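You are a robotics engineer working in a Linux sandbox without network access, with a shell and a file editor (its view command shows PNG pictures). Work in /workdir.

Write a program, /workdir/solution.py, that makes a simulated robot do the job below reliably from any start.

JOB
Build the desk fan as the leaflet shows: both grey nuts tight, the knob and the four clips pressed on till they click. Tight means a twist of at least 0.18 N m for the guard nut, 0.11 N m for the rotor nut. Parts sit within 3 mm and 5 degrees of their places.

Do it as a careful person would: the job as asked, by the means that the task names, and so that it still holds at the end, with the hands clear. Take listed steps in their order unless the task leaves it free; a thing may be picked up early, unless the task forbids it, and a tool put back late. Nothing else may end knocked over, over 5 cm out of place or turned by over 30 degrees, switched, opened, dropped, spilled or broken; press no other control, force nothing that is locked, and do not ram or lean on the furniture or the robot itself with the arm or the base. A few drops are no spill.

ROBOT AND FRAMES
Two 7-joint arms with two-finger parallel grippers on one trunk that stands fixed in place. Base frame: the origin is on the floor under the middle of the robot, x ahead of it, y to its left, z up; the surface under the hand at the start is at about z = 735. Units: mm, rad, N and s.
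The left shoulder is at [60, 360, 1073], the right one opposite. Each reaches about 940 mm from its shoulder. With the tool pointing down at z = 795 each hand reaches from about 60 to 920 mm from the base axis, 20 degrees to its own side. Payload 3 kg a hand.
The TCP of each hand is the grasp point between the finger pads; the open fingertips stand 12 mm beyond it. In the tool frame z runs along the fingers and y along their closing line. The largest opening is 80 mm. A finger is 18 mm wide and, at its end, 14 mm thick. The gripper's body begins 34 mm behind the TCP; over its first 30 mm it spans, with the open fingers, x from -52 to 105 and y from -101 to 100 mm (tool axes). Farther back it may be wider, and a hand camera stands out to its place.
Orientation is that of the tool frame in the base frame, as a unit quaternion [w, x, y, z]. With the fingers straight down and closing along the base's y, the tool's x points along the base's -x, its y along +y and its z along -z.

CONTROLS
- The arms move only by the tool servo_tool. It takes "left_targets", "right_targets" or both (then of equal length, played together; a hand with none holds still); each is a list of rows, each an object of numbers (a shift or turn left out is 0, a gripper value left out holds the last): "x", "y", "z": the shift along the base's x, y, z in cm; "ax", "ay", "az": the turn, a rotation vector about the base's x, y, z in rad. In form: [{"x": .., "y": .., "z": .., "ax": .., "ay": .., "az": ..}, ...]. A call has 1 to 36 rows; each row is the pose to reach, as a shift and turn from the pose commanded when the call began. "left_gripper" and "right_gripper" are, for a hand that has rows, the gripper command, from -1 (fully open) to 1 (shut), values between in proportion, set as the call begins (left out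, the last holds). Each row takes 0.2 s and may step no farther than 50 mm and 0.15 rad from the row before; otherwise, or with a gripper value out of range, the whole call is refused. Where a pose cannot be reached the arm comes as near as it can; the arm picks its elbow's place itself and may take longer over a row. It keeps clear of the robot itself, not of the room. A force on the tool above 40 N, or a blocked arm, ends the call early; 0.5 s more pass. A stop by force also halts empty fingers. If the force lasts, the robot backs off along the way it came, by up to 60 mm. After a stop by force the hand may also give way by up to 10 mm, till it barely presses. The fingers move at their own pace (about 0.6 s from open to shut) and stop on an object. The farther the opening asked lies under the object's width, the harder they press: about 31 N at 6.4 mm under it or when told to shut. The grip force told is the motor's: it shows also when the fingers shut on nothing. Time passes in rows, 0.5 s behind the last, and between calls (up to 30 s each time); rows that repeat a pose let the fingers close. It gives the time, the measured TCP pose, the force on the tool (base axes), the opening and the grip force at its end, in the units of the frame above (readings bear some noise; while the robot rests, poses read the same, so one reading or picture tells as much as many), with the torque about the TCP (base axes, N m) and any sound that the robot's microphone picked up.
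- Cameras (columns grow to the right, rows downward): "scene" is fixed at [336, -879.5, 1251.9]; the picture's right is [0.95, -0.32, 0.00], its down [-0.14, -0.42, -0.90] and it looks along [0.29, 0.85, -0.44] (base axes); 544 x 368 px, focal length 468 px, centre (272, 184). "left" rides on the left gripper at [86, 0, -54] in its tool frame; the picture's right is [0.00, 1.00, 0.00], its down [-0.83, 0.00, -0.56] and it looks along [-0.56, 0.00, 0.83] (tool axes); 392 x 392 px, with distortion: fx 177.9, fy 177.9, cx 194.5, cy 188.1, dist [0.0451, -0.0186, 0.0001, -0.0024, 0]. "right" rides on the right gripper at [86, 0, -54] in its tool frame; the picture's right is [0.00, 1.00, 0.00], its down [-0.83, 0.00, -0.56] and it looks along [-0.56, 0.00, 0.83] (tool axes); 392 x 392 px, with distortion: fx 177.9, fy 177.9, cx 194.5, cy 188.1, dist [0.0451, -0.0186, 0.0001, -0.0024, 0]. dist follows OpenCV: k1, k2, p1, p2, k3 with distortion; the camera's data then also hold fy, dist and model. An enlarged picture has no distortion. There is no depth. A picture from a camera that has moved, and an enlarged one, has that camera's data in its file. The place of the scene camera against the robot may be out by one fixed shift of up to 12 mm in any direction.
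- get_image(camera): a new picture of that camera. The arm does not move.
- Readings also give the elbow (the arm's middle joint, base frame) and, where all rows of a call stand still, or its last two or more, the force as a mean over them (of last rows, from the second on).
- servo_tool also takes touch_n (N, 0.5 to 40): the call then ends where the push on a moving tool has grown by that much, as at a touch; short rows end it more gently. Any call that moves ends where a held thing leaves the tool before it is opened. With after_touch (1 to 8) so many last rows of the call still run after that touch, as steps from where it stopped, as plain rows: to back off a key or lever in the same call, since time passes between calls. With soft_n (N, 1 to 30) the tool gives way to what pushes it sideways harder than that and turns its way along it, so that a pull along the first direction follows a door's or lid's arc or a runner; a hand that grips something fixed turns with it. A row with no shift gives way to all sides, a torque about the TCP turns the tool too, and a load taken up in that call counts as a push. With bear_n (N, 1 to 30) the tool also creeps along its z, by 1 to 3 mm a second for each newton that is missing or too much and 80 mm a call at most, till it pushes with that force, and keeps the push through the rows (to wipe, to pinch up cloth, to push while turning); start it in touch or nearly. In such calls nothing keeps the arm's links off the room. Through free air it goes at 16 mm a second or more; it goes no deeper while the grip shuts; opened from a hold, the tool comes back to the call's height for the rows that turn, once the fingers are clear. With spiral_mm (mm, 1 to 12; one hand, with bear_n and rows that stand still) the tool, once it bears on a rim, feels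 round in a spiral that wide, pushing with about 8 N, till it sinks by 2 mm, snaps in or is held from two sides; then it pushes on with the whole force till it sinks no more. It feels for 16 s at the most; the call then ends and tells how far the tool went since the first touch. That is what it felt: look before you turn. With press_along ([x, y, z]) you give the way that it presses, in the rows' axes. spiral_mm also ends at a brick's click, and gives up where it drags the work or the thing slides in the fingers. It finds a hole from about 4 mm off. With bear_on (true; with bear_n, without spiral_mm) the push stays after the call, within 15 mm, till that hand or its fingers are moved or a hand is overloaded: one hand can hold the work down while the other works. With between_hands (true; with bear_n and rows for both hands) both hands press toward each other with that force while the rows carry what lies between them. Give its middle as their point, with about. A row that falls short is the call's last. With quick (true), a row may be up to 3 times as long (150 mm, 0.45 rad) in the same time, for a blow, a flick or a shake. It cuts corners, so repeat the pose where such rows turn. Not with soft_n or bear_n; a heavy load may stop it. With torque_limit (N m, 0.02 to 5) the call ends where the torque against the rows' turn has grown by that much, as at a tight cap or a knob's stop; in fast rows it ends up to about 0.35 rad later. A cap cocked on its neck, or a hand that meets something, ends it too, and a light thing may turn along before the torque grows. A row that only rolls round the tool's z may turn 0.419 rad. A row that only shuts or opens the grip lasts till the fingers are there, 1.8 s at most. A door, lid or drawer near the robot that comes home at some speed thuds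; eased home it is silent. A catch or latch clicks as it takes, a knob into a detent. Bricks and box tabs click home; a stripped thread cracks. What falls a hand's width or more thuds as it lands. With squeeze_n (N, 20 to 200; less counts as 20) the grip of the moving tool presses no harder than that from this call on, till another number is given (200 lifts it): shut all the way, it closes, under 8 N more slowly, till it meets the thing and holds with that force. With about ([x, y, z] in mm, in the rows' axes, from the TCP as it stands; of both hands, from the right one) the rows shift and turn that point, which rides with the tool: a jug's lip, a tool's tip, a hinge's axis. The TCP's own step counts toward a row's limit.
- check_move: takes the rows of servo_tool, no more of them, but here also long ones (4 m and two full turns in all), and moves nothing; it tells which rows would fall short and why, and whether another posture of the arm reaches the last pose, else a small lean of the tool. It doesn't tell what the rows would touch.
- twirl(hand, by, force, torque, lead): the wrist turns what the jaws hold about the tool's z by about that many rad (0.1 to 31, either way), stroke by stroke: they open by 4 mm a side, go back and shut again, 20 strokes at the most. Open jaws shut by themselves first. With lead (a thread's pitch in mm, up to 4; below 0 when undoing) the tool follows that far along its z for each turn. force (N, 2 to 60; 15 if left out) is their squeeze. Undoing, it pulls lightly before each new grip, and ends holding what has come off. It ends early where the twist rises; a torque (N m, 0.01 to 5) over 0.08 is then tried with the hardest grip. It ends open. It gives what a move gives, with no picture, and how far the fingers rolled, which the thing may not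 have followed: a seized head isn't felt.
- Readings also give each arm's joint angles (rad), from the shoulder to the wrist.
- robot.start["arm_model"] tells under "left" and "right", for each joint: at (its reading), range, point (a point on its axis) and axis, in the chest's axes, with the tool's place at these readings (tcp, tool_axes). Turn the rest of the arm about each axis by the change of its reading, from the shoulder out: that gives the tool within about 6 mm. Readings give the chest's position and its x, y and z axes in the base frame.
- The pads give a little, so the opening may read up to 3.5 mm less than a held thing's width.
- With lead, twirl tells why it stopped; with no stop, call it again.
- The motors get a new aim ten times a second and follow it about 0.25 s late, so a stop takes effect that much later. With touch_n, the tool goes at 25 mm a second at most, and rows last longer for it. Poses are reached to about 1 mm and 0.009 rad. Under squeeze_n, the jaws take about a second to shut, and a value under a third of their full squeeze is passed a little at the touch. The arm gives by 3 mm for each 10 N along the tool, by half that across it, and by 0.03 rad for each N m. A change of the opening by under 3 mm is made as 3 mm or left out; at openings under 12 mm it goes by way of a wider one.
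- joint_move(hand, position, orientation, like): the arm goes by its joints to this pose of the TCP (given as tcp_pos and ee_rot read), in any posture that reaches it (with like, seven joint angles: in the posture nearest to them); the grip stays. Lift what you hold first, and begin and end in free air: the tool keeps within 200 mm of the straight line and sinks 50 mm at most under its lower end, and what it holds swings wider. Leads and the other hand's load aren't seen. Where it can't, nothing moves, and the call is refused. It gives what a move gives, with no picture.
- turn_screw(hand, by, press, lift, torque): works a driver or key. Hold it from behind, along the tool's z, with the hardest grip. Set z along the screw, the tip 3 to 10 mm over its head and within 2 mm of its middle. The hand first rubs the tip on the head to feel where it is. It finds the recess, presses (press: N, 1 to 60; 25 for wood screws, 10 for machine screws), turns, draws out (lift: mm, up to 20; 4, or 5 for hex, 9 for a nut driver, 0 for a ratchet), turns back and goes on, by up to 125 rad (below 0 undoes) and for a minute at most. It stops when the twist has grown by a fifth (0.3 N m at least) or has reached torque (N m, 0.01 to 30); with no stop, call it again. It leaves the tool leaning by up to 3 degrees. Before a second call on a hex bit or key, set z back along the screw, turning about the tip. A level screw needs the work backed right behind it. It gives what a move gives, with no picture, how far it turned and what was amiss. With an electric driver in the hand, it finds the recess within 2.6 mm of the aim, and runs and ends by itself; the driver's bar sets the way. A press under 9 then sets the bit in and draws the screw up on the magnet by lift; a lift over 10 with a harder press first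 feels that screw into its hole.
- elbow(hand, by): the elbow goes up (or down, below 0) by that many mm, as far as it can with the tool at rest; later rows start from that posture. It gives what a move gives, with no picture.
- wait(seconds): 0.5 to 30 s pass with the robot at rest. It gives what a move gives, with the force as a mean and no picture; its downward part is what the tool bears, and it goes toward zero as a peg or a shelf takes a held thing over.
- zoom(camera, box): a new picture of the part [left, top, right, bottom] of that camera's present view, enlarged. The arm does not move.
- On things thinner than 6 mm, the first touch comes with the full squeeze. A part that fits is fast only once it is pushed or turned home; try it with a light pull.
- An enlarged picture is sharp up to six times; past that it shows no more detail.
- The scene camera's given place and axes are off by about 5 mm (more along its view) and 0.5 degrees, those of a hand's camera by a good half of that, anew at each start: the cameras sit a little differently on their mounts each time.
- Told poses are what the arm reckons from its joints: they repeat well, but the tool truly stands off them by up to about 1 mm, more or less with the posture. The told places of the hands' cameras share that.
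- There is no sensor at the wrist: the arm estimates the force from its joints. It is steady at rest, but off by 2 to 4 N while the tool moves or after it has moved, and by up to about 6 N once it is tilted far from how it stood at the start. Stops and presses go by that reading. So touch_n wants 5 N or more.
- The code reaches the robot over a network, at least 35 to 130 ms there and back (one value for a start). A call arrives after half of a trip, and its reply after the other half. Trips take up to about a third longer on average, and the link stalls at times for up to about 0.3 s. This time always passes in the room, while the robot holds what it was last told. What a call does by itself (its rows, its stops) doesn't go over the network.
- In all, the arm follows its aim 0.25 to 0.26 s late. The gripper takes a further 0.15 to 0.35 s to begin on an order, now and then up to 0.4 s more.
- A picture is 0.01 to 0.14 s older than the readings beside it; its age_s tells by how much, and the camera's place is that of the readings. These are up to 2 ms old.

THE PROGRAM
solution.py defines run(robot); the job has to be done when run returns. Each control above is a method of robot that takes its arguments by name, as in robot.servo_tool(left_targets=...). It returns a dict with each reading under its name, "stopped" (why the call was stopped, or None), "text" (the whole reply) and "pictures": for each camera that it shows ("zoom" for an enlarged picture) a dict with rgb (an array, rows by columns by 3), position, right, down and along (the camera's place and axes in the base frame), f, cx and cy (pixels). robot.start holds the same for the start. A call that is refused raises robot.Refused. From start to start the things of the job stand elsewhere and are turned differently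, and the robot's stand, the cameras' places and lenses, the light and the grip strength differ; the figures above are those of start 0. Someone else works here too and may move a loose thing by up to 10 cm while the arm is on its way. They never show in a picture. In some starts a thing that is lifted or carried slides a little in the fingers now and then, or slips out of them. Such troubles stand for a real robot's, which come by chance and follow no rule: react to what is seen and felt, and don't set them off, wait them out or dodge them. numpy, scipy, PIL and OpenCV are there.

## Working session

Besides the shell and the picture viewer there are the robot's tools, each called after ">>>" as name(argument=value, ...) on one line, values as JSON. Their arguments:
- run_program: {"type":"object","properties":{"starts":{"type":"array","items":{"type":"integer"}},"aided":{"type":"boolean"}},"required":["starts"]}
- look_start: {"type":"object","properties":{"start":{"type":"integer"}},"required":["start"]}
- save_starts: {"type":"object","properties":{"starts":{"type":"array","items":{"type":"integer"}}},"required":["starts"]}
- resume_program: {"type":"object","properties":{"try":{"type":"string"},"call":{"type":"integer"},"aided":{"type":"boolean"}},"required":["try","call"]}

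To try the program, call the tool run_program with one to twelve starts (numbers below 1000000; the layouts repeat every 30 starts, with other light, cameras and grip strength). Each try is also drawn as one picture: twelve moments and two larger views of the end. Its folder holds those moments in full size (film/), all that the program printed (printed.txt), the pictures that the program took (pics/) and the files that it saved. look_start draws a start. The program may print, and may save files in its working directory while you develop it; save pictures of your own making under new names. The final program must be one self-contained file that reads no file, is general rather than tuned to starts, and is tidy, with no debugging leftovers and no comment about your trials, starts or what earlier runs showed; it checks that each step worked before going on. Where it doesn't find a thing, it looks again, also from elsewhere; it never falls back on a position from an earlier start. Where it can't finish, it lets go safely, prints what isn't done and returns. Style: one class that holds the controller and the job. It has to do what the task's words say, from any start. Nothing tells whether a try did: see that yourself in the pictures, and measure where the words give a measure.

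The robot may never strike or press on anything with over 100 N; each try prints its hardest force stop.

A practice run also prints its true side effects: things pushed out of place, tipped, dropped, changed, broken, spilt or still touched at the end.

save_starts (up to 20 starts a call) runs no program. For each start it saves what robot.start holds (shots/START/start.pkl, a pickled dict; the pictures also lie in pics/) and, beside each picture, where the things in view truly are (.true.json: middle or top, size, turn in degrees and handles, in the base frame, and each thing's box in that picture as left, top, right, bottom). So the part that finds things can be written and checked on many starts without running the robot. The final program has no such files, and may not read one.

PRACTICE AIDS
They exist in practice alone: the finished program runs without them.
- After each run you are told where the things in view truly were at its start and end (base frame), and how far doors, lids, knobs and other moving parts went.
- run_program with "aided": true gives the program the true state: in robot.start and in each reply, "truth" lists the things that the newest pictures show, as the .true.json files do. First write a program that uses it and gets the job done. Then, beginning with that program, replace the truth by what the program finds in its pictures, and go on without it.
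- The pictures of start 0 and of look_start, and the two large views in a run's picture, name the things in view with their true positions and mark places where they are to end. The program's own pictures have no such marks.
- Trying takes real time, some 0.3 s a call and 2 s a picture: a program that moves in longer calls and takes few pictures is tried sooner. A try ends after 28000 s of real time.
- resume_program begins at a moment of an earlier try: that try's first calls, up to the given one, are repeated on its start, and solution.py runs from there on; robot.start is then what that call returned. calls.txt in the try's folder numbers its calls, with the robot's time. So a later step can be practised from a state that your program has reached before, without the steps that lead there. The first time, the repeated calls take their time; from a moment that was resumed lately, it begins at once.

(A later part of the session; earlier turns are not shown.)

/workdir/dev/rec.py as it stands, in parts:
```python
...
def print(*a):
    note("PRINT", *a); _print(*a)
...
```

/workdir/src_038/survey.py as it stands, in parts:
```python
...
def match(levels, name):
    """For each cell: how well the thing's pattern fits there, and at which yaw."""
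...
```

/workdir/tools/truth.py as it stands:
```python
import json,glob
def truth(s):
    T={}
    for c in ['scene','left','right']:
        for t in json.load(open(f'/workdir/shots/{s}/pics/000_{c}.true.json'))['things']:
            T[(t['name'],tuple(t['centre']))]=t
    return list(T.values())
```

```bash
cd /workdir && cat dev/rec.py && cat tools/off.py tools/sub.py && cat dev/t2.py && ls runs | tail -30
```

```text
# ---------------- development recorder ----------------
import pickle, time, traceback, os, sys
np.set_printoptions(suppress=True, precision=2, linewidth=170)
_T = open("trace.txt", "w")
_FITS = []
def note(*a):
    _T.write(" ".join(map(str, a)) + "\n"); _T.flush()
def _draw(view, items, text):
    im = (255 * (view.rgb / 255.) ** .7).astype(np.uint8).copy()
    for frame, edge, col in items:
        px, n = edge_pixels(view, frame, edge); ok = in_sight(view, px)
        for p in px[ok]:
            cv2.circle(im, tuple(np.round(p * 16).astype(int)), 15, col, -1, cv2.LINE_AA, 4)
    cv2.putText(im, text, (3, 13), 0, .42, (255, 255, 0), 1, cv2.LINE_AA)
    return im
_fit_pose = fit_pose
def fit_pose(views, outline, guess, freedom, *a, **k):
    r = _fit_pose(views, outline, guess, freedom, *a, **k)
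    n = len(_FITS); _FITS.append(n)
    who = sys._getframe(1).f_code.co_name + "<" + sys._getframe(2).f_code.co_name + " " + str(sys._getframe(1).f_locals.get("name", ""))
    ims = [_draw(v, [(r, outline(v, r), (255, 0, 0))], f"{n} {who} c{Recorder.n} s={r.support:.2f}") for v in views[:4]]
    h = max(i.shape[0] for i in ims)
    cv2.imwrite(f"fit{n:03d}.jpg", np.hstack([np.pad(i, ((0, h - i.shape[0]), (0, 0), (0, 0))) for i in ims])[..., ::-1], [1, 88])
    note(f"  fit{n:03d} {who} at", r.at, "moved", r.at - guess.at, "turn(deg)", np.degrees(turn_of(r.axes @ guess.axes.T)), "support %.2f" % r.support)
    return r
def _pack(r):
    r = dict(r); r["pictures"] = {n: {**p, "rgb": cv2.imencode(".png", p["rgb"])[1]} for n, p in r.get("pictures", {}).items()}
    return r
def _unpack(r):
    r = dict(r); r["pictures"] = {n: {**p, "rgb": cv2.imdecode(p["rgb"], 1)} for n, p in r["pictures"].items()}
    return r
class Recorder:
    n = 0
    def __init__(s, robot):
        s._r = robot; s.start = robot.start; s.Refused = robot.Refused; s.pics = []; s.verbose = False; s.old = []
        if globals().get("REPLAY"):
            s.old = [(n, k, _unpack(r)) for n, k, r in pickle.loads(b"".join(open(f, "rb").read() for f in sorted(__import__("glob").glob(REPLAY[0] + "/replies.*"))))[:REPLAY[1] + 1]]
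            s.start = s.old.pop(0)[2]
        s.last = dict(s.start); s.replies = [("start", {}, _pack(s.start))]
    known = {}
    def truths(s, r, h):
        tcp = np.array(s.last[h + "_tcp_pos"]); R = Rotation.from_quat(np.roll(s.last[h + "_ee_rot"], -1)).as_matrix()
        for t in r.get("truth") or []:
            if not any(w in t["name"] for w in ("fan", "guard", "knob", "nut", "spacer")): continue
            c = np.array(t["centre"]); old = s.known.setdefault(t["name"], [])
            if any(np.abs(c - o[0]).max() < 1.5 and abs(t["tilt"] - o[1]) < 2 and abs(wrapped(math.radians(t["yaw"] - o[2]))) < .06 for o in old[-8:]): continue
            old.append((c, t["tilt"], t["yaw"]))
            if len(old) > (4 if "clip" in t["name"] else 1):
                note("    TRUE", t["name"], c.astype(int), "yaw", int(t["yaw"]), "tilt", t["tilt"], *(("rel", (c - tcp) @ R) if np.linalg.norm(c - tcp) < 95 and s.last[h + "_grasp_force"] > 5 else ()))
    def __getattr__(s, name):
        f = getattr(s._r, name)
        def g(**k):
            if s.old:
                n, _, r = s.old.pop(0)
                assert n == name, f"replay mismatch at call {Recorder.n + 1}: {n} vs {name}"
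                if not s.old: note("---- replay ends with the next call ----")
            else:
                try: r = f(**k)
                except s.Refused as e:
                    note("REFUSED", name, str(e)[:300]); raise
            Recorder.n += 1
            s.replies.append((name, k, _pack(r)))
            s.last.update({a: b for a, b in r.items() if a != "pictures"})
            who = []
            fr = sys._getframe(2)
            while fr is not None and len(who) < 3:
                if fr.f_code.co_name not in ('servo', 'move', 'zoom', 'look', 'look_at', '<listcomp>', 'attempt', 'build', 'run', 'stay'): who.append(fr.f_code.co_name)
                fr = fr.f_back
            h = k.get("hand") or k.get("camera") or ("left" if "left_targets" in k else "right" if "right_targets" in k else s.last.get("_h", "right")); s.last["_h"] = h
            opts = {a: b for a, b in k.items() if not a.endswith("targets") and a not in ("hand", "camera")}
            if name in ("zoom", "get_image"):
                note(f"c{Recorder.n} {name} {h}", "<".join(who)); s.truths(r, h)
            elif name == "check_move":
                note(f"c{Recorder.n} check", h, r["text"][:160].replace("\n", " "))
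            else:
                if h not in ("left", "right"): h = "right"
                L = s.last
                extra = [l for l in r["text"].split("\n") if l and not l.startswith(("left_", "right_", "t:", "chest")) and "joints allow" not in l and l != r.get("stopped")]
                note(f"c{Recorder.n} t={L['t']} {name} {h[0]} n={len(k.get(h + '_targets', []))}", opts or "", "<".join(who), "|", L[h + "_tcp_pos"], "F", L[h + "_force"], "M", L[h + "_moment"],
                     "w", L[h + "_width"], L[h + "_grasp_force"], "| STOP " + str(r["stopped"]).replace("; the commanded pose now lies on the row's line, as far along as the tool got", "").replace("the force on the tool changed by as much as was asked", "touch") if r.get("stopped") else "", "|", " ".join(extra)[:400])
                if s.verbose: note(r["text"], {a: b for a, b in r.items() if a not in ("text", "pictures", "truth") and not a.startswith(("left", "right"))})
            return r
        return g
_print = print
def print(*a):
    note("PRINT", *a); _print(*a)
_attempt = FanBuilder.attempt
def attempt(self, step, *a):
    note("==== STEP", step.__name__, *a, "t", self.now["t"]); return _attempt(self, step, *a)
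FanBuilder.attempt = attempt
_survey = FanBuilder.survey
def survey(self):
    _survey(self)
    note("SURVEY", [(i.name, *i.at[:2].astype(int).tolist()) for i in [self.stand, *self.loose] if i])
_accept = FanBuilder.accept
def accept(self, item, seen):
    if seen.topples or item.topples: note("  SEEN", item.name, "topples", item.topples, "->", seen.topples, "yaw %.2f" % yaw_of(seen), "support %.2f" % seen.support)
    return _accept(self, item, seen)
FanBuilder.accept = accept
FanBuilder.survey = survey
_check_hold = FanBuilder.see_held
def see_held(self, hand):
    r = _check_hold(self, hand)
    note("  HELD", hand.holds.name, r.at, "model", hand.holds.at, "tilt %.1f" % math.degrees(tilt_of(chain(inverse(hand.holds), r)))); return r
FanBuilder.see_held = see_held
_height = FanBuilder.height_on_fan
def height_on_fan(self, hand, name, seat):
    r = _height(self, hand, name, seat); note("  HEIGHT", name, r); return r
FanBuilder.height_on_fan = height_on_fan
_lower = FanBuilder.lower_onto
def lower_onto(self, hand, frame):
    name = hand.holds.name; r = _lower(self, hand, frame)
    note("  LOWERED", name, r, chain(self.tool(hand), hand.holds).at - [*frame.at[:2], TABLE]); return r
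FanBuilder.lower_onto = lower_onto
_twists = FanBuilder.twists
def twists(self, hand, count, by, **o):
    r = _twists(self, hand, count, by, **o); note("  TWISTS", o, np.array(r), "mean %.2f" % np.mean(r[bool(o):])); return r
FanBuilder.twists = twists
TRIES = 6
_run = run
def run(robot):
    rec = Recorder(robot); t0 = time.process_time()
    try:
        _run(rec)
    except Exception:
        note(traceback.format_exc()); print(traceback.format_exc()[-900:])
    note("cpu", round(time.process_time() - t0, 1), "calls", Recorder.n, "t", rec.last["t"])
    blob = pickle.dumps(rec.replies)
    for k in range(0, len(blob), 30000000): open(f"replies.{k // 30000000}", "wb").write(blob[k:k + 30000000])
"""offline helpers: rebuild calibrated views from a recorded run"""
import sys,pickle,glob,time
sys.path.insert(0,'/workdir/tools')
exec(''.join(open('/workdir/src/'+f+'.py').read() for f in('core','models','survey','plan','job')))
from truth import truth
np.set_printoptions(precision=2,suppress=True,linewidth=200)
N={'fan stand':'stand','bowl guard':'bowl','domed guard':'dome','fan rotor':'rotor','speed knob':'knob','guard nut':'guard nut','shaft spacer':'spacer','rotor nut':'rotor nut','guard clip':'clip'}
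def unpack(r):
    r=dict(r);r['pictures']={n:{**p,'rgb':cv2.imdecode(p['rgb'],1)} for n,p in r['pictures'].items()};return r
class Run:
    def __init__(s,run):
        s.dir=sorted(glob.glob(f'/workdir/runs/{run}*'),key=len)[0];s.L=pickle.loads(b''.join(open(f,'rb').read() for f in sorted(glob.glob(s.dir+'/replies.*'))));s.layout=int(s.dir.split('start')[1])%30
        s.start=unpack(s.L[0][2]);s.b=FanBuilder(s);s.hand={h.name:h for h in s.b.hands}
        for h in s.b.hands:
            s.i=next(i for i,(n,k,r) in enumerate(s.L) if n=='zoom' and k['camera']==h.name)-1
            s.b.calibrate(h)
    def _next(s,**k): s.i+=1;return unpack(s.L[s.i-1][2])
    zoom=servo_tool=_next
    Refused=KeyError
    def view(s,i):
        s.i=i;h=s.hand[s.L[i][1]['camera']];v=s.b.zoom(h,[0]*4);v.hand=h.name;return v
    def surveys(s):
        out=[];last=-99
        for i,(n,k,r) in enumerate(s.L):
            if n=='zoom' and k['box'][1]==0 and k['box'][3]==215:
                if i-last>7: out.append([])
                out[-1].append(i);last=i
        return out
    def survey_views(s,idx):
        vs=[s.view(i) for i in idx]
        for h in s.hand:
            own=[v for v in vs if v.hand==h];m=mat_hue(own)
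            for v in own: v.tints=tints(v,m)
        return vs
def picture_of(o): return (255*np.dstack([o[...,BRASS_TINT]+o[...,ORANGE_TINT],.4*mat_cells(o)+o[...,BRASS_TINT]+.3*o[...,ORANGE_TINT],o[...,GREY_TINT]+.3*o[...,SOLID]]).clip(0,1)).astype(np.uint8)[::-1,::-1,::-1]
def sub(path, old, new, count=1):
    path='/workdir/src/'+path+'.py' if '/' not in path else path
    s=open(path).read()
    assert s.count(old)>=1, (path, old)
    if count==1: assert s.count(old)==1, (path, old, s.count(old))
    open(path,'w').write(s.replace(old,new))
def between(path, start, end, new):
    path='/workdir/src/'+path+'.py' if '/' not in path else path
    s=open(path).read()
    assert s.count(start)==1,(start,s.count(start))
    i=s.index(start);j=s.index(end,i+1) if end else len(s)
    open(path,'w').write(s[:i]+new+s[j:])

# experiment: fetch the farthest small part
def build(self):
    self.attempt(self.prepare)
    def far():
        self.shift_aside(max((i for i in self.loose if i.name in SMALL), key=lambda i: math.hypot(i.at[0] - 60, abs(i.at[1]) - 360)))
    self.attempt(far)
    def again():
        item = self.loose[-1]
        cost, hand, grip = self.plan_grip(item, (0,))
        self.find(hand, item, grip)
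    self.attempt(again)
FanBuilder.build = build
TRIES = 3
037_start15
037_start17
037_start19
037_start2
037_start3
037_start5
037_start6
037_start8
038_start14
038_start16
038_start20
038_start22
038_start25
038_start26
038_start27
038_start28
038_start29
038_start7
039_start100
039_start101
039_start102
039_start103
039_start104
039_start105
039_start106
039_start107
039_start108
039_start109
039_start110
039_start27
```

```bash
cd /workdir; cat tools/tr.py tools/around.py dev/sv3.py
```

```text
import sys,re,glob
t=open(sorted(glob.glob(f'/workdir/runs/{sys.argv[1]}*/trace.txt'),key=len)[0]).read()
i=t.find('replay ends'); t=t[max(i,0):]
pat=sys.argv[2] if len(sys.argv)>2 else '.'
for l in t.split('\n'):
    if ' zoom ' in l or not re.search(pat,l): continue
    l=re.sub(r"servo_tool |turn\(deg\)|<run|<part\d|'|\.0(?=[,\]\)])","",l); l=re.sub(r"(left|right)_gripper","g",l); l=re.sub(r"(\.\d\d)\d+",r"\1",l); l=re.sub(r" +"," ",l)
    print(l[:int(sys.argv[3]) if len(sys.argv)>3 else 200])
"""lines before the n-th setback of a run: around.py RUN n [before] [after] [regex] [width]"""
import sys,re,subprocess
a=sys.argv+[None]*5
L=subprocess.run(['python','/workdir/tools/tr.py',a[1],'.',a[6] or '200'],capture_output=True,text=True).stdout.split('\n')
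L=[l for l in L if l.startswith('PRINT') or re.search(a[5] or '.',l)]
I=[i for i,l in enumerate(L) if l.startswith('PRINT Setback')]
for n in a[2].split(','):
    i=I[int(n)];print('\n'.join(L[max(0,i-int(a[3] or 8)):i+1+int(a[4] or 0)]));print('--')
exec(open('/workdir/tools/off.py').read())
import os,re
ims=[]
for d in sys.argv[1:]:
    d,*w=d.split(':');r=Run(os.path.basename(d));S=r.surveys()
    for k,idx in enumerate(S):
        if w and str(k) not in w: continue
        T={}
        for n,_,x in r.L[:idx[-1]+1]:
            for t in x.get('truth') or []: T[t['name']]=t
        if T['bowl guard']['centre'][2]<850: continue
        vs=r.survey_views(idx[:12]);lv=functools.lru_cache(None)(functools.partial(overhead,vs))
        sc,y=match(lv,'fan');sh=np.array(T['bowl guard']['centre'][:2]);s='';near=np.where(cell_distances(sh)<8,sc,0).max()
        for j in range(2):
            c=best_cell(sc);s+=' | %.2f d=%.0f'%(sc[c],np.linalg.norm(CELLS[c]-sh));sc[cell_distances(CELLS[c])<25]=0
        print(d,k,sh,'true %.2f'%near,s,flush=True)
        if w: ims+=[picture_of(lv(z))[120:,100:460] for z in(6,155)]
if ims: cv2.imwrite('v/a.png',cv2.resize(np.hstack(ims),None,fx=2,fy=2))
```

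```bash
cd /workdir && python tools/tr.py 039_start108 "PRINT|SURVEY|====" 250 | head -40; python tools/around.py 039_start108 1 32 4 "." 230
```

```text
==== STEP prepare t 0.0
SURVEY [(stand, 540, 15), (bowl, 507, 237), (dome, 612, -202), (rotor, 775, 317), (guard nut, 777, 152), (knob, 800, 70), (spacer, 767, -27), (rotor nut, 807, -250), (clip, 767, -77), (clip, 742, 17), (clip, 845, -52), (clip, 745, -187)]
==== STEP site_stand t 35.3
PRINT Setback at 62 s: stopped in row 22 (right hand): the force on the tool passed its limit at 42 N (the readings are from after the stop); the commanded pose is now the measured one.
SURVEY [(stand, 437, -42), (bowl, 507, 235), (dome, 612, -202), (rotor, 775, 317), (guard nut, 780, 152), (knob, 800, 70), (spacer, 770, -27), (rotor nut, 810, -250), (clip, 845, -52), (clip, 745, -187), (clip, 742, 17), (clip, 767, -77)]
==== STEP fit knob t 137.2
==== STEP fit bowl t 193.4
PRINT Setback at 220 s: the bowl slipped out of the fingers.
SURVEY [(stand, 426, 2), (bowl, 795, 367), (dome, 612, -202), (rotor, 632, -525), (guard nut, 780, 152), (spacer, 770, -27), (rotor nut, 810, -250), (clip, 742, 17), (clip, 842, -52), (clip, 767, -77), (clip, 745, -187)]
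PRINT Setback at 302 s: the stand isnt where it was.
SURVEY [(stand, 425, 2), (bowl, 797, 370), (dome, 612, -202), (rotor, 632, -525), (guard nut, 780, 152), (spacer, 767, -27), (rotor nut, 810, -250), (clip, 742, 17), (clip, 845, -52), (clip, 745, -187), (clip, 767, -77)]
PRINT Setback at 389 s: the stand isnt where it was.
SURVEY [(stand, 445, -37), (bowl, 797, 370), (dome, 612, -202), (rotor, 632, -525), (guard nut, 780, 152), (spacer, 767, -27), (rotor nut, 810, -250), (clip, 742, 17), (clip, 845, -52), (clip, 767, -77), (clip, 745, -190)]
PRINT Setback at 475 s: the stand isnt where it was.
SURVEY [(stand, 445, -37), (bowl, 795, 367), (dome, 612, -202), (rotor, 632, -525), (guard nut, 780, 152), (spacer, 767, -27), (rotor nut, 810, -250), (clip, 845, -52), (clip, 742, 17), (clip, 745, -187), (clip, 767, -77)]
PRINT Setback at 562 s: the stand isnt where it was.
SURVEY [(stand, 445, -37), (bowl, 795, 365), (dome, 612, -202), (rotor, 632, -525), (guard nut, 780, 152), (spacer, 767, -27), (rotor nut, 810, -250), (clip, 742, 17), (clip, 845, -52), (clip, 745, -187), (clip, 767, -77)]
PRINT Setback at 647 s: the stand isnt where it was.
PRINT Not done: bowl, guard nut, spacer, rotor, rotor nut, dome, clip 1, clip 2, clip 3, clip 4.
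c114 t=174.5 l n=3 lift<release<put_on | [460, -68.4, 823.2] F [1.1, 1, 0] M [-0.16, 0.22, -0.19] w 45.0 0.0 | stops so far: 1, the hardest at 42 N
 TRUE speed knob [459 -67 764] yaw -31 tilt 0
 fit018 height_on_fan<height_on_fan knob at [458.55 -67.38 755.62] moved [-0.26 -0.11 0.12] [ 0. -0. 0.] support 0.98
 HEIGHT knob 0.62
c116 t=180.0 l n=23 travel<park<travel | [406.2, 370.6, 1007.9] F [0.8, -0.5, 0.4] M [-0.1, 0.08, -0.2] w 45.0 0.0 | stops so far: 1, the hardest at 42 N
c117 t=182.8 l n=11 travel<park<travel | [380.6, 589.8, 1039.3] F [0.3, -0.1, 0.3] M [-0.04, 0.08, -0.15] w 45.0 0.0 | stops so far: 1, the hardest at 42 N
c118 t=188.0 r n=21 {g: 1.0} travel<press<fit | [456.9, -64.7, 808.7] F [0.8, -1.4, -1.1] M [0.08, 0.12, -0.09] w 0.0 20.6 | stops so far: 1, the hardest at 42 N
c119 t=190.5 r n=12 {touch_n: 7} press<fit<<module> | [457.6, -64.5, 786.8] F [0.4, -2.1, 0.5] M [-0.06, 0.02, 0.11] w 0.0 21.2 | STOP stopped in row 10 (right hand): touch | stops so far: 1, the hardest at 42 N
c120 t=192.4 r n=6 {bear_n: 20, press_along: [0, 0, -1]} press<fit<<module> | [457.5, -64.1, 785.4] F [-4.4, -6.3, 19.3] M [-0.09, 0.1, 0.05] w 0.0 20.4 | heard: snap stops so far: 1, the hardest at 42 N
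c121 t=193.4 r n=2 lift<press<fit | [457.5, -64.1, 817.4] F [0.6, -1.7, -0.3] M [-0.09, 0.03, -0.05] w 0.0 20.4 | stops so far: 1, the hardest at 42 N
 fit019 height_on_fan<height_on_fan knob at [459.54 -66.55 754.81] moved [ 0.73 0.72 -0.19] [-0. 0. -0.] support 0.95
 HEIGHT knob -0.18
==== STEP fit bowl t 193.4
c123 t=197.5 r n=17 travel<park<travel | [379.9, -589.9, 1040.2] F [0.5, -0.8, 1.3] M [-0.12, -0.01, -0.21] w 0.0 20.5 | stops so far: 1, the hardest at 42 N
c124 t=198.6 elbow l n=0 {by: 200} raise_elbow<travel<find | [380.7, 589.4, 1039.3] F [1.3, -0.4, 0.5] M [0.02, 0.14, -0.25] w 45.0 0.0 | left hand out of reach, approached as far as the arm can: row 1 stops so far: 1, the hardest
c125 t=202.9 l n=16 {g: 0.4} travel<find<grip | [569.2, 175.1, 930.6] F [0.8, 0.5, 0.7] M [-0.09, 0.19, -0.26] w 24.0 0.0 | stops so far: 1, the hardest at 42 N
 fit020 measure<find at [507.98 235.5 735.78] moved [-0.52 -0.5 0.78] [ 0. -0. 0.46] support 0.97
c128 t=205.7 l n=9 travel<find<grip | [566.7, 293.5, 813.4] F [1, -0.2, 0.5] M [-0.11, 0.13, -0.16] w 24.0 0.1 | stops so far: 1, the hardest at 42 N
 fit021 measure<find at [507.99 235.42 736.15] moved [ 0.01 -0.08 1.15] [-0. 0. -0.05] support 0.91
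 fit022 measure<find at [507.99 235.5 736.23] moved [ 0.01 -0.01 1.23] [-0. 0. -0.03] support 0.94
c131 t=208.9 l n=11 {touch_n: 12} grip<take<put_on | [567.1, 292.4, 772.7] F [1.2, -0.1, 0.2] M [-0.11, 0.25, -0.12] w 24.0 0.1 | stops so far: 1, the hardest at 42 N
c132 t=210.9 l n=6 {g: 1.0} grip<take<put_on | [567.1, 292.4, 772.8] F [1.4, -0.3, 0.4] M [-0.08, 0.25, -0.12] w 1.8 30.1 | stops so far: 1, the hardest at 42 N
c133 t=212.1 l n=3 lift<grip<take | [567, 292.5, 798] F [0.4, 0.3, -1.8] M [-0.1, 0.22, -0.14] w 1.8 30.5 | stops so far: 1, the hardest at 42 N
 TRUE bowl guard [507 237 784] yaw 56 tilt 1 rel [ 2.04 -81.73 13.85]
 fit023 see_held<see_held bowl at [507.54 235.78 759.72] moved [-0.61 -0.23 -0.59] [ 0.28 -0.57 -0.23] support 0.87
 HELD bowl [ 0.67 -82.64 38.29] model [ 0.42 -82.05 37.7 ] tilt 0.6
c136 t=214.3 l n=7 bring_near<put_on<fit | [567.2, 292.5, 935.8] F [1.7, 0.6, -2] M [-0.17, 0.13, -0.19] w 1.8 30.5 | stops so far: 1, the hardest at 42 N
c137 t=217.7 l n=14 travel<measure_fan<measure_post | [448, -79.2, 979.8] F [-0.2, 0.2, -1] M [-0.18, 0.01, -0.22] w 1.6 30.0 | stops so far: 1, the hardest at 42 N
 TRUE bowl guard [369 -98 959] yaw 26 tilt 3 rel [ 1.32 -81.09 21.2 ]
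 fit024 measure_fan<measure_post at [426.27 2.92 735. ] moved [-0.05 -0.05 0. ] [-0. -0. -0.27] support 0.66
 fit025 measure_fan<measure_post at [426.24 2.93 735. ] moved [-0.03 0.01 0. ] [-0. -0. -0.] support 0.96
c140 t=219.7 l n=7 travel<offer<put_on | [506.6, 22.3, 972.2] F [0.3, -0.1, -0.1] M [-0.13, 0.01, -0.13] w 0.0 23.6 | STOP stopped in row 6 (left hand): the held thing left the tool; the commanded pose is now the measured one | st
PRINT Setback at 220 s: the bowl slipped out of the fingers.
c141 t=221.5 l n=4 {g: 0.6} let_go<<module><_run_code | [506.9, 22.5, 972.1] F [0.7, 0.4, 0] M [-0.19, 0.04, -0.16] w 15.9 0.0 | stops so far: 1, the hardest at 42 N
c142 t=222.5 l n=2 lift<let_go<<module> | [506.8, 22.4, 975.3] F [0.1, -0.3, 0.5] M [-0.04, 0.07, -0.24] w 15.9 0.0 | stops so far: 1, the hardest at 42 N
c143 t=226.6 l n=13 {g: -1.0} travel<survey_views<survey | [400, 200, 1060] F [0.5, 0.5, -0.2] M [-0.1, 0.11, -0.14] w 80.0 0.1 | stops so far: 1, the hardest at 42 N
 TRUE bowl guard [445 10 892] yaw 26 tilt 24
--
```

```bash
cd /workdir && for d in runs/03[5-9]_*; do r=$(basename $d); python - "$r" <<'E'
import sys,re
r=sys.argv[1]
try: L=open(f'/workdir/runs/{r}/trace.txt').read().split('\n')
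except Exception: sys.exit()
for i,l in enumerate(L):
    if l.startswith('PRINT Setback') and re.search('slip|slid|sits badly',l):
        p=[x for x in L[:i] if re.match(r'c\d+ t=',x)][-1]
        m=re.search(r'(\S+<\S+) \| (\[[^\]]*\])',p)
        print(r,l[14:70],'|',m.group(1),m.group(2))
E
done
```

```text
035_start7 at 160 s: the spacer slipped out of the fingers. | lift<grip<shift_aside [714.1, 147.2, 773.6]
036_start7 at 172 s: the clip has slid in the fingers. | lift<grip<shift_aside [892.3, -261.8, 779.6]
037_start3 at 394 s: the rotor slipped out of the fingers. | bring_near<put_on<fit [628.8, 150.2, 810.3]
037_start6 at 325 s: the spacer slipped out of the fingers. | lift<grip<take [747.2, -101.5, 774.6]
037_start6 at 606 s: the part slipped out of the fingers. | roll<tighten<fit [420.1, -2.7, 920.7]
037_start6 at 780 s: the dome sits badly in the fingers. | put_on<fit<<module> [418.1, 12.7, 973.5]
038_start16 at 173 s: the bowl sits badly in the fingers. | travel<offer<put_on [429.2, 59.0, 972.4]
038_start16 at 520 s: the rotor nut slipped out of the fingers. | travel<measure_fan<measure_post [489.3, -17.5, 953.2]
038_start26 at 566 s: the dome slipped out of the fingers. | bring_near<put_on<fit [589.9, -241.1, 887.0]
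038_start7 at 96 s: the knob slipped out of the fingers. | travel<offer<put_on [472.2, -51.9, 800.8]
038_start7 at 615 s: the bowl sits badly in the fingers. | travel<offer<put_on [480.6, 60.6, 972.0]
038_start7 at 619 s: the bowl slipped out of the fingers. | travel<set_down<let_go [593.9, 219.1, 936.7]
039_start100 at 164 s: the bowl sits badly in the fingers. | lift<grip<take [454.6, -37.2, 797.8]
039_start100 at 237 s: the bowl slipped out of the fingers. | travel<offer<put_on [410.5, -160.5, 973.2]
039_start106 at 653 s: the dome sits badly in the fingers. | travel<offer<put_on [371.2, 4.5, 994.6]
039_start108 at 220 s: the bowl slipped out of the fingers. | travel<offer<put_on [506.6, 22.3, 972.2]
```

```bash
cd /workdir && cp -r src src_039 && grep -h "set_down" runs/03[789]_*/trace.txt | grep touch_n | sed -E "s/.*set_down<([a-z_]+).*\| (\[[^]]*\]) F (\[[^]]*\]).* w ([0-9.]+) [0-9.]+ (\| STOP stopped in row [0-9]+)?.*/\1 \4 \2 \5/" | awk '{print $1,$2,$5,$11}' | sort | uniq -c | sort -k2,2 -k3,3n | awk '{printf "%s; ", $0} END{print ""}' | tr -s ' ' | cut -c1-2500; cat build.py; ls runs/039_start108 | grep -v "^fit"
```

```text
 1 let_go 1.3 772.9] ; 1 let_go 1.7 772.1] ; 1 let_go 7.3 919.7] 3; 1 let_go 14.8 751.9] ; 1 let_go 14.8 752.8] 8; 1 let_go 14.9 752.1] ; 1 let_go 44.3 784.4] ; 1 let_go 44.4 785.3] ; 1 shift_aside 14.6 758.3] ; 1 shift_aside 14.9 758.1] 8; 1 shift_aside 15.0 753.1] ; 1 shift_aside 15.1 752.4] ; 1 shift_aside 26.9 751.3] 8; 1 site_stand 7.5 916.8] 2; 1 site_stand 7.7 895.1] 8; 1 site_stand 7.7 895.4] ; 1 site_stand 7.7 895.4] 8; 1 site_stand 7.7 896.0] 8; 1 site_stand 7.7 896.4] 8; 1 site_stand 7.8 894.5] ; 1 site_stand 7.8 894.5] 8; 1 site_stand 7.8 894.7] 9; 1 site_stand 7.8 894.8] ; 1 site_stand 7.8 894.9] ; 1 site_stand 7.8 894.9] 8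; 1 site_stand 7.8 895.3] 8; 1 site_stand 7.8 895.4] 8; 1 site_stand 7.8 895.5] 8; 1 site_stand 7.8 895.8] 9; 1 site_stand 7.8 896.0] 8; 2 site_stand 7.8 895.1] ; 3 site_stand 7.8 895.0] 8; 3 site_stand 7.8 895.2] 8; 1 site_stand 7.9 893.8] 8; 1 site_stand 7.9 894.7] 8; 1 site_stand 7.9 894.8] 8; 1 site_stand 7.9 895.2] 8; 1 site_stand 8.0 894.1] ; 1 site_stand 8.0 895.8] 9; 
import sys,glob
files=[a for a in sys.argv[1:] if ':' not in a]
t='\n\n'.join(open('/workdir/'+f).read().rstrip('\n')+'\n' for f in files)
for a in sys.argv[1:]:
    if ':' in a:
        r,n=a.split(':');t+=f"REPLAY=({glob.glob('/workdir/runs/'+r+'*')[0]!r},{n})\n"
compile(t,'s','exec');open('/workdir/solution.py','w').write(t);print('built')
calls.txt
film
film.png
pics
printed.txt
replies.0
replies.1
solution.py
trace.txt
```

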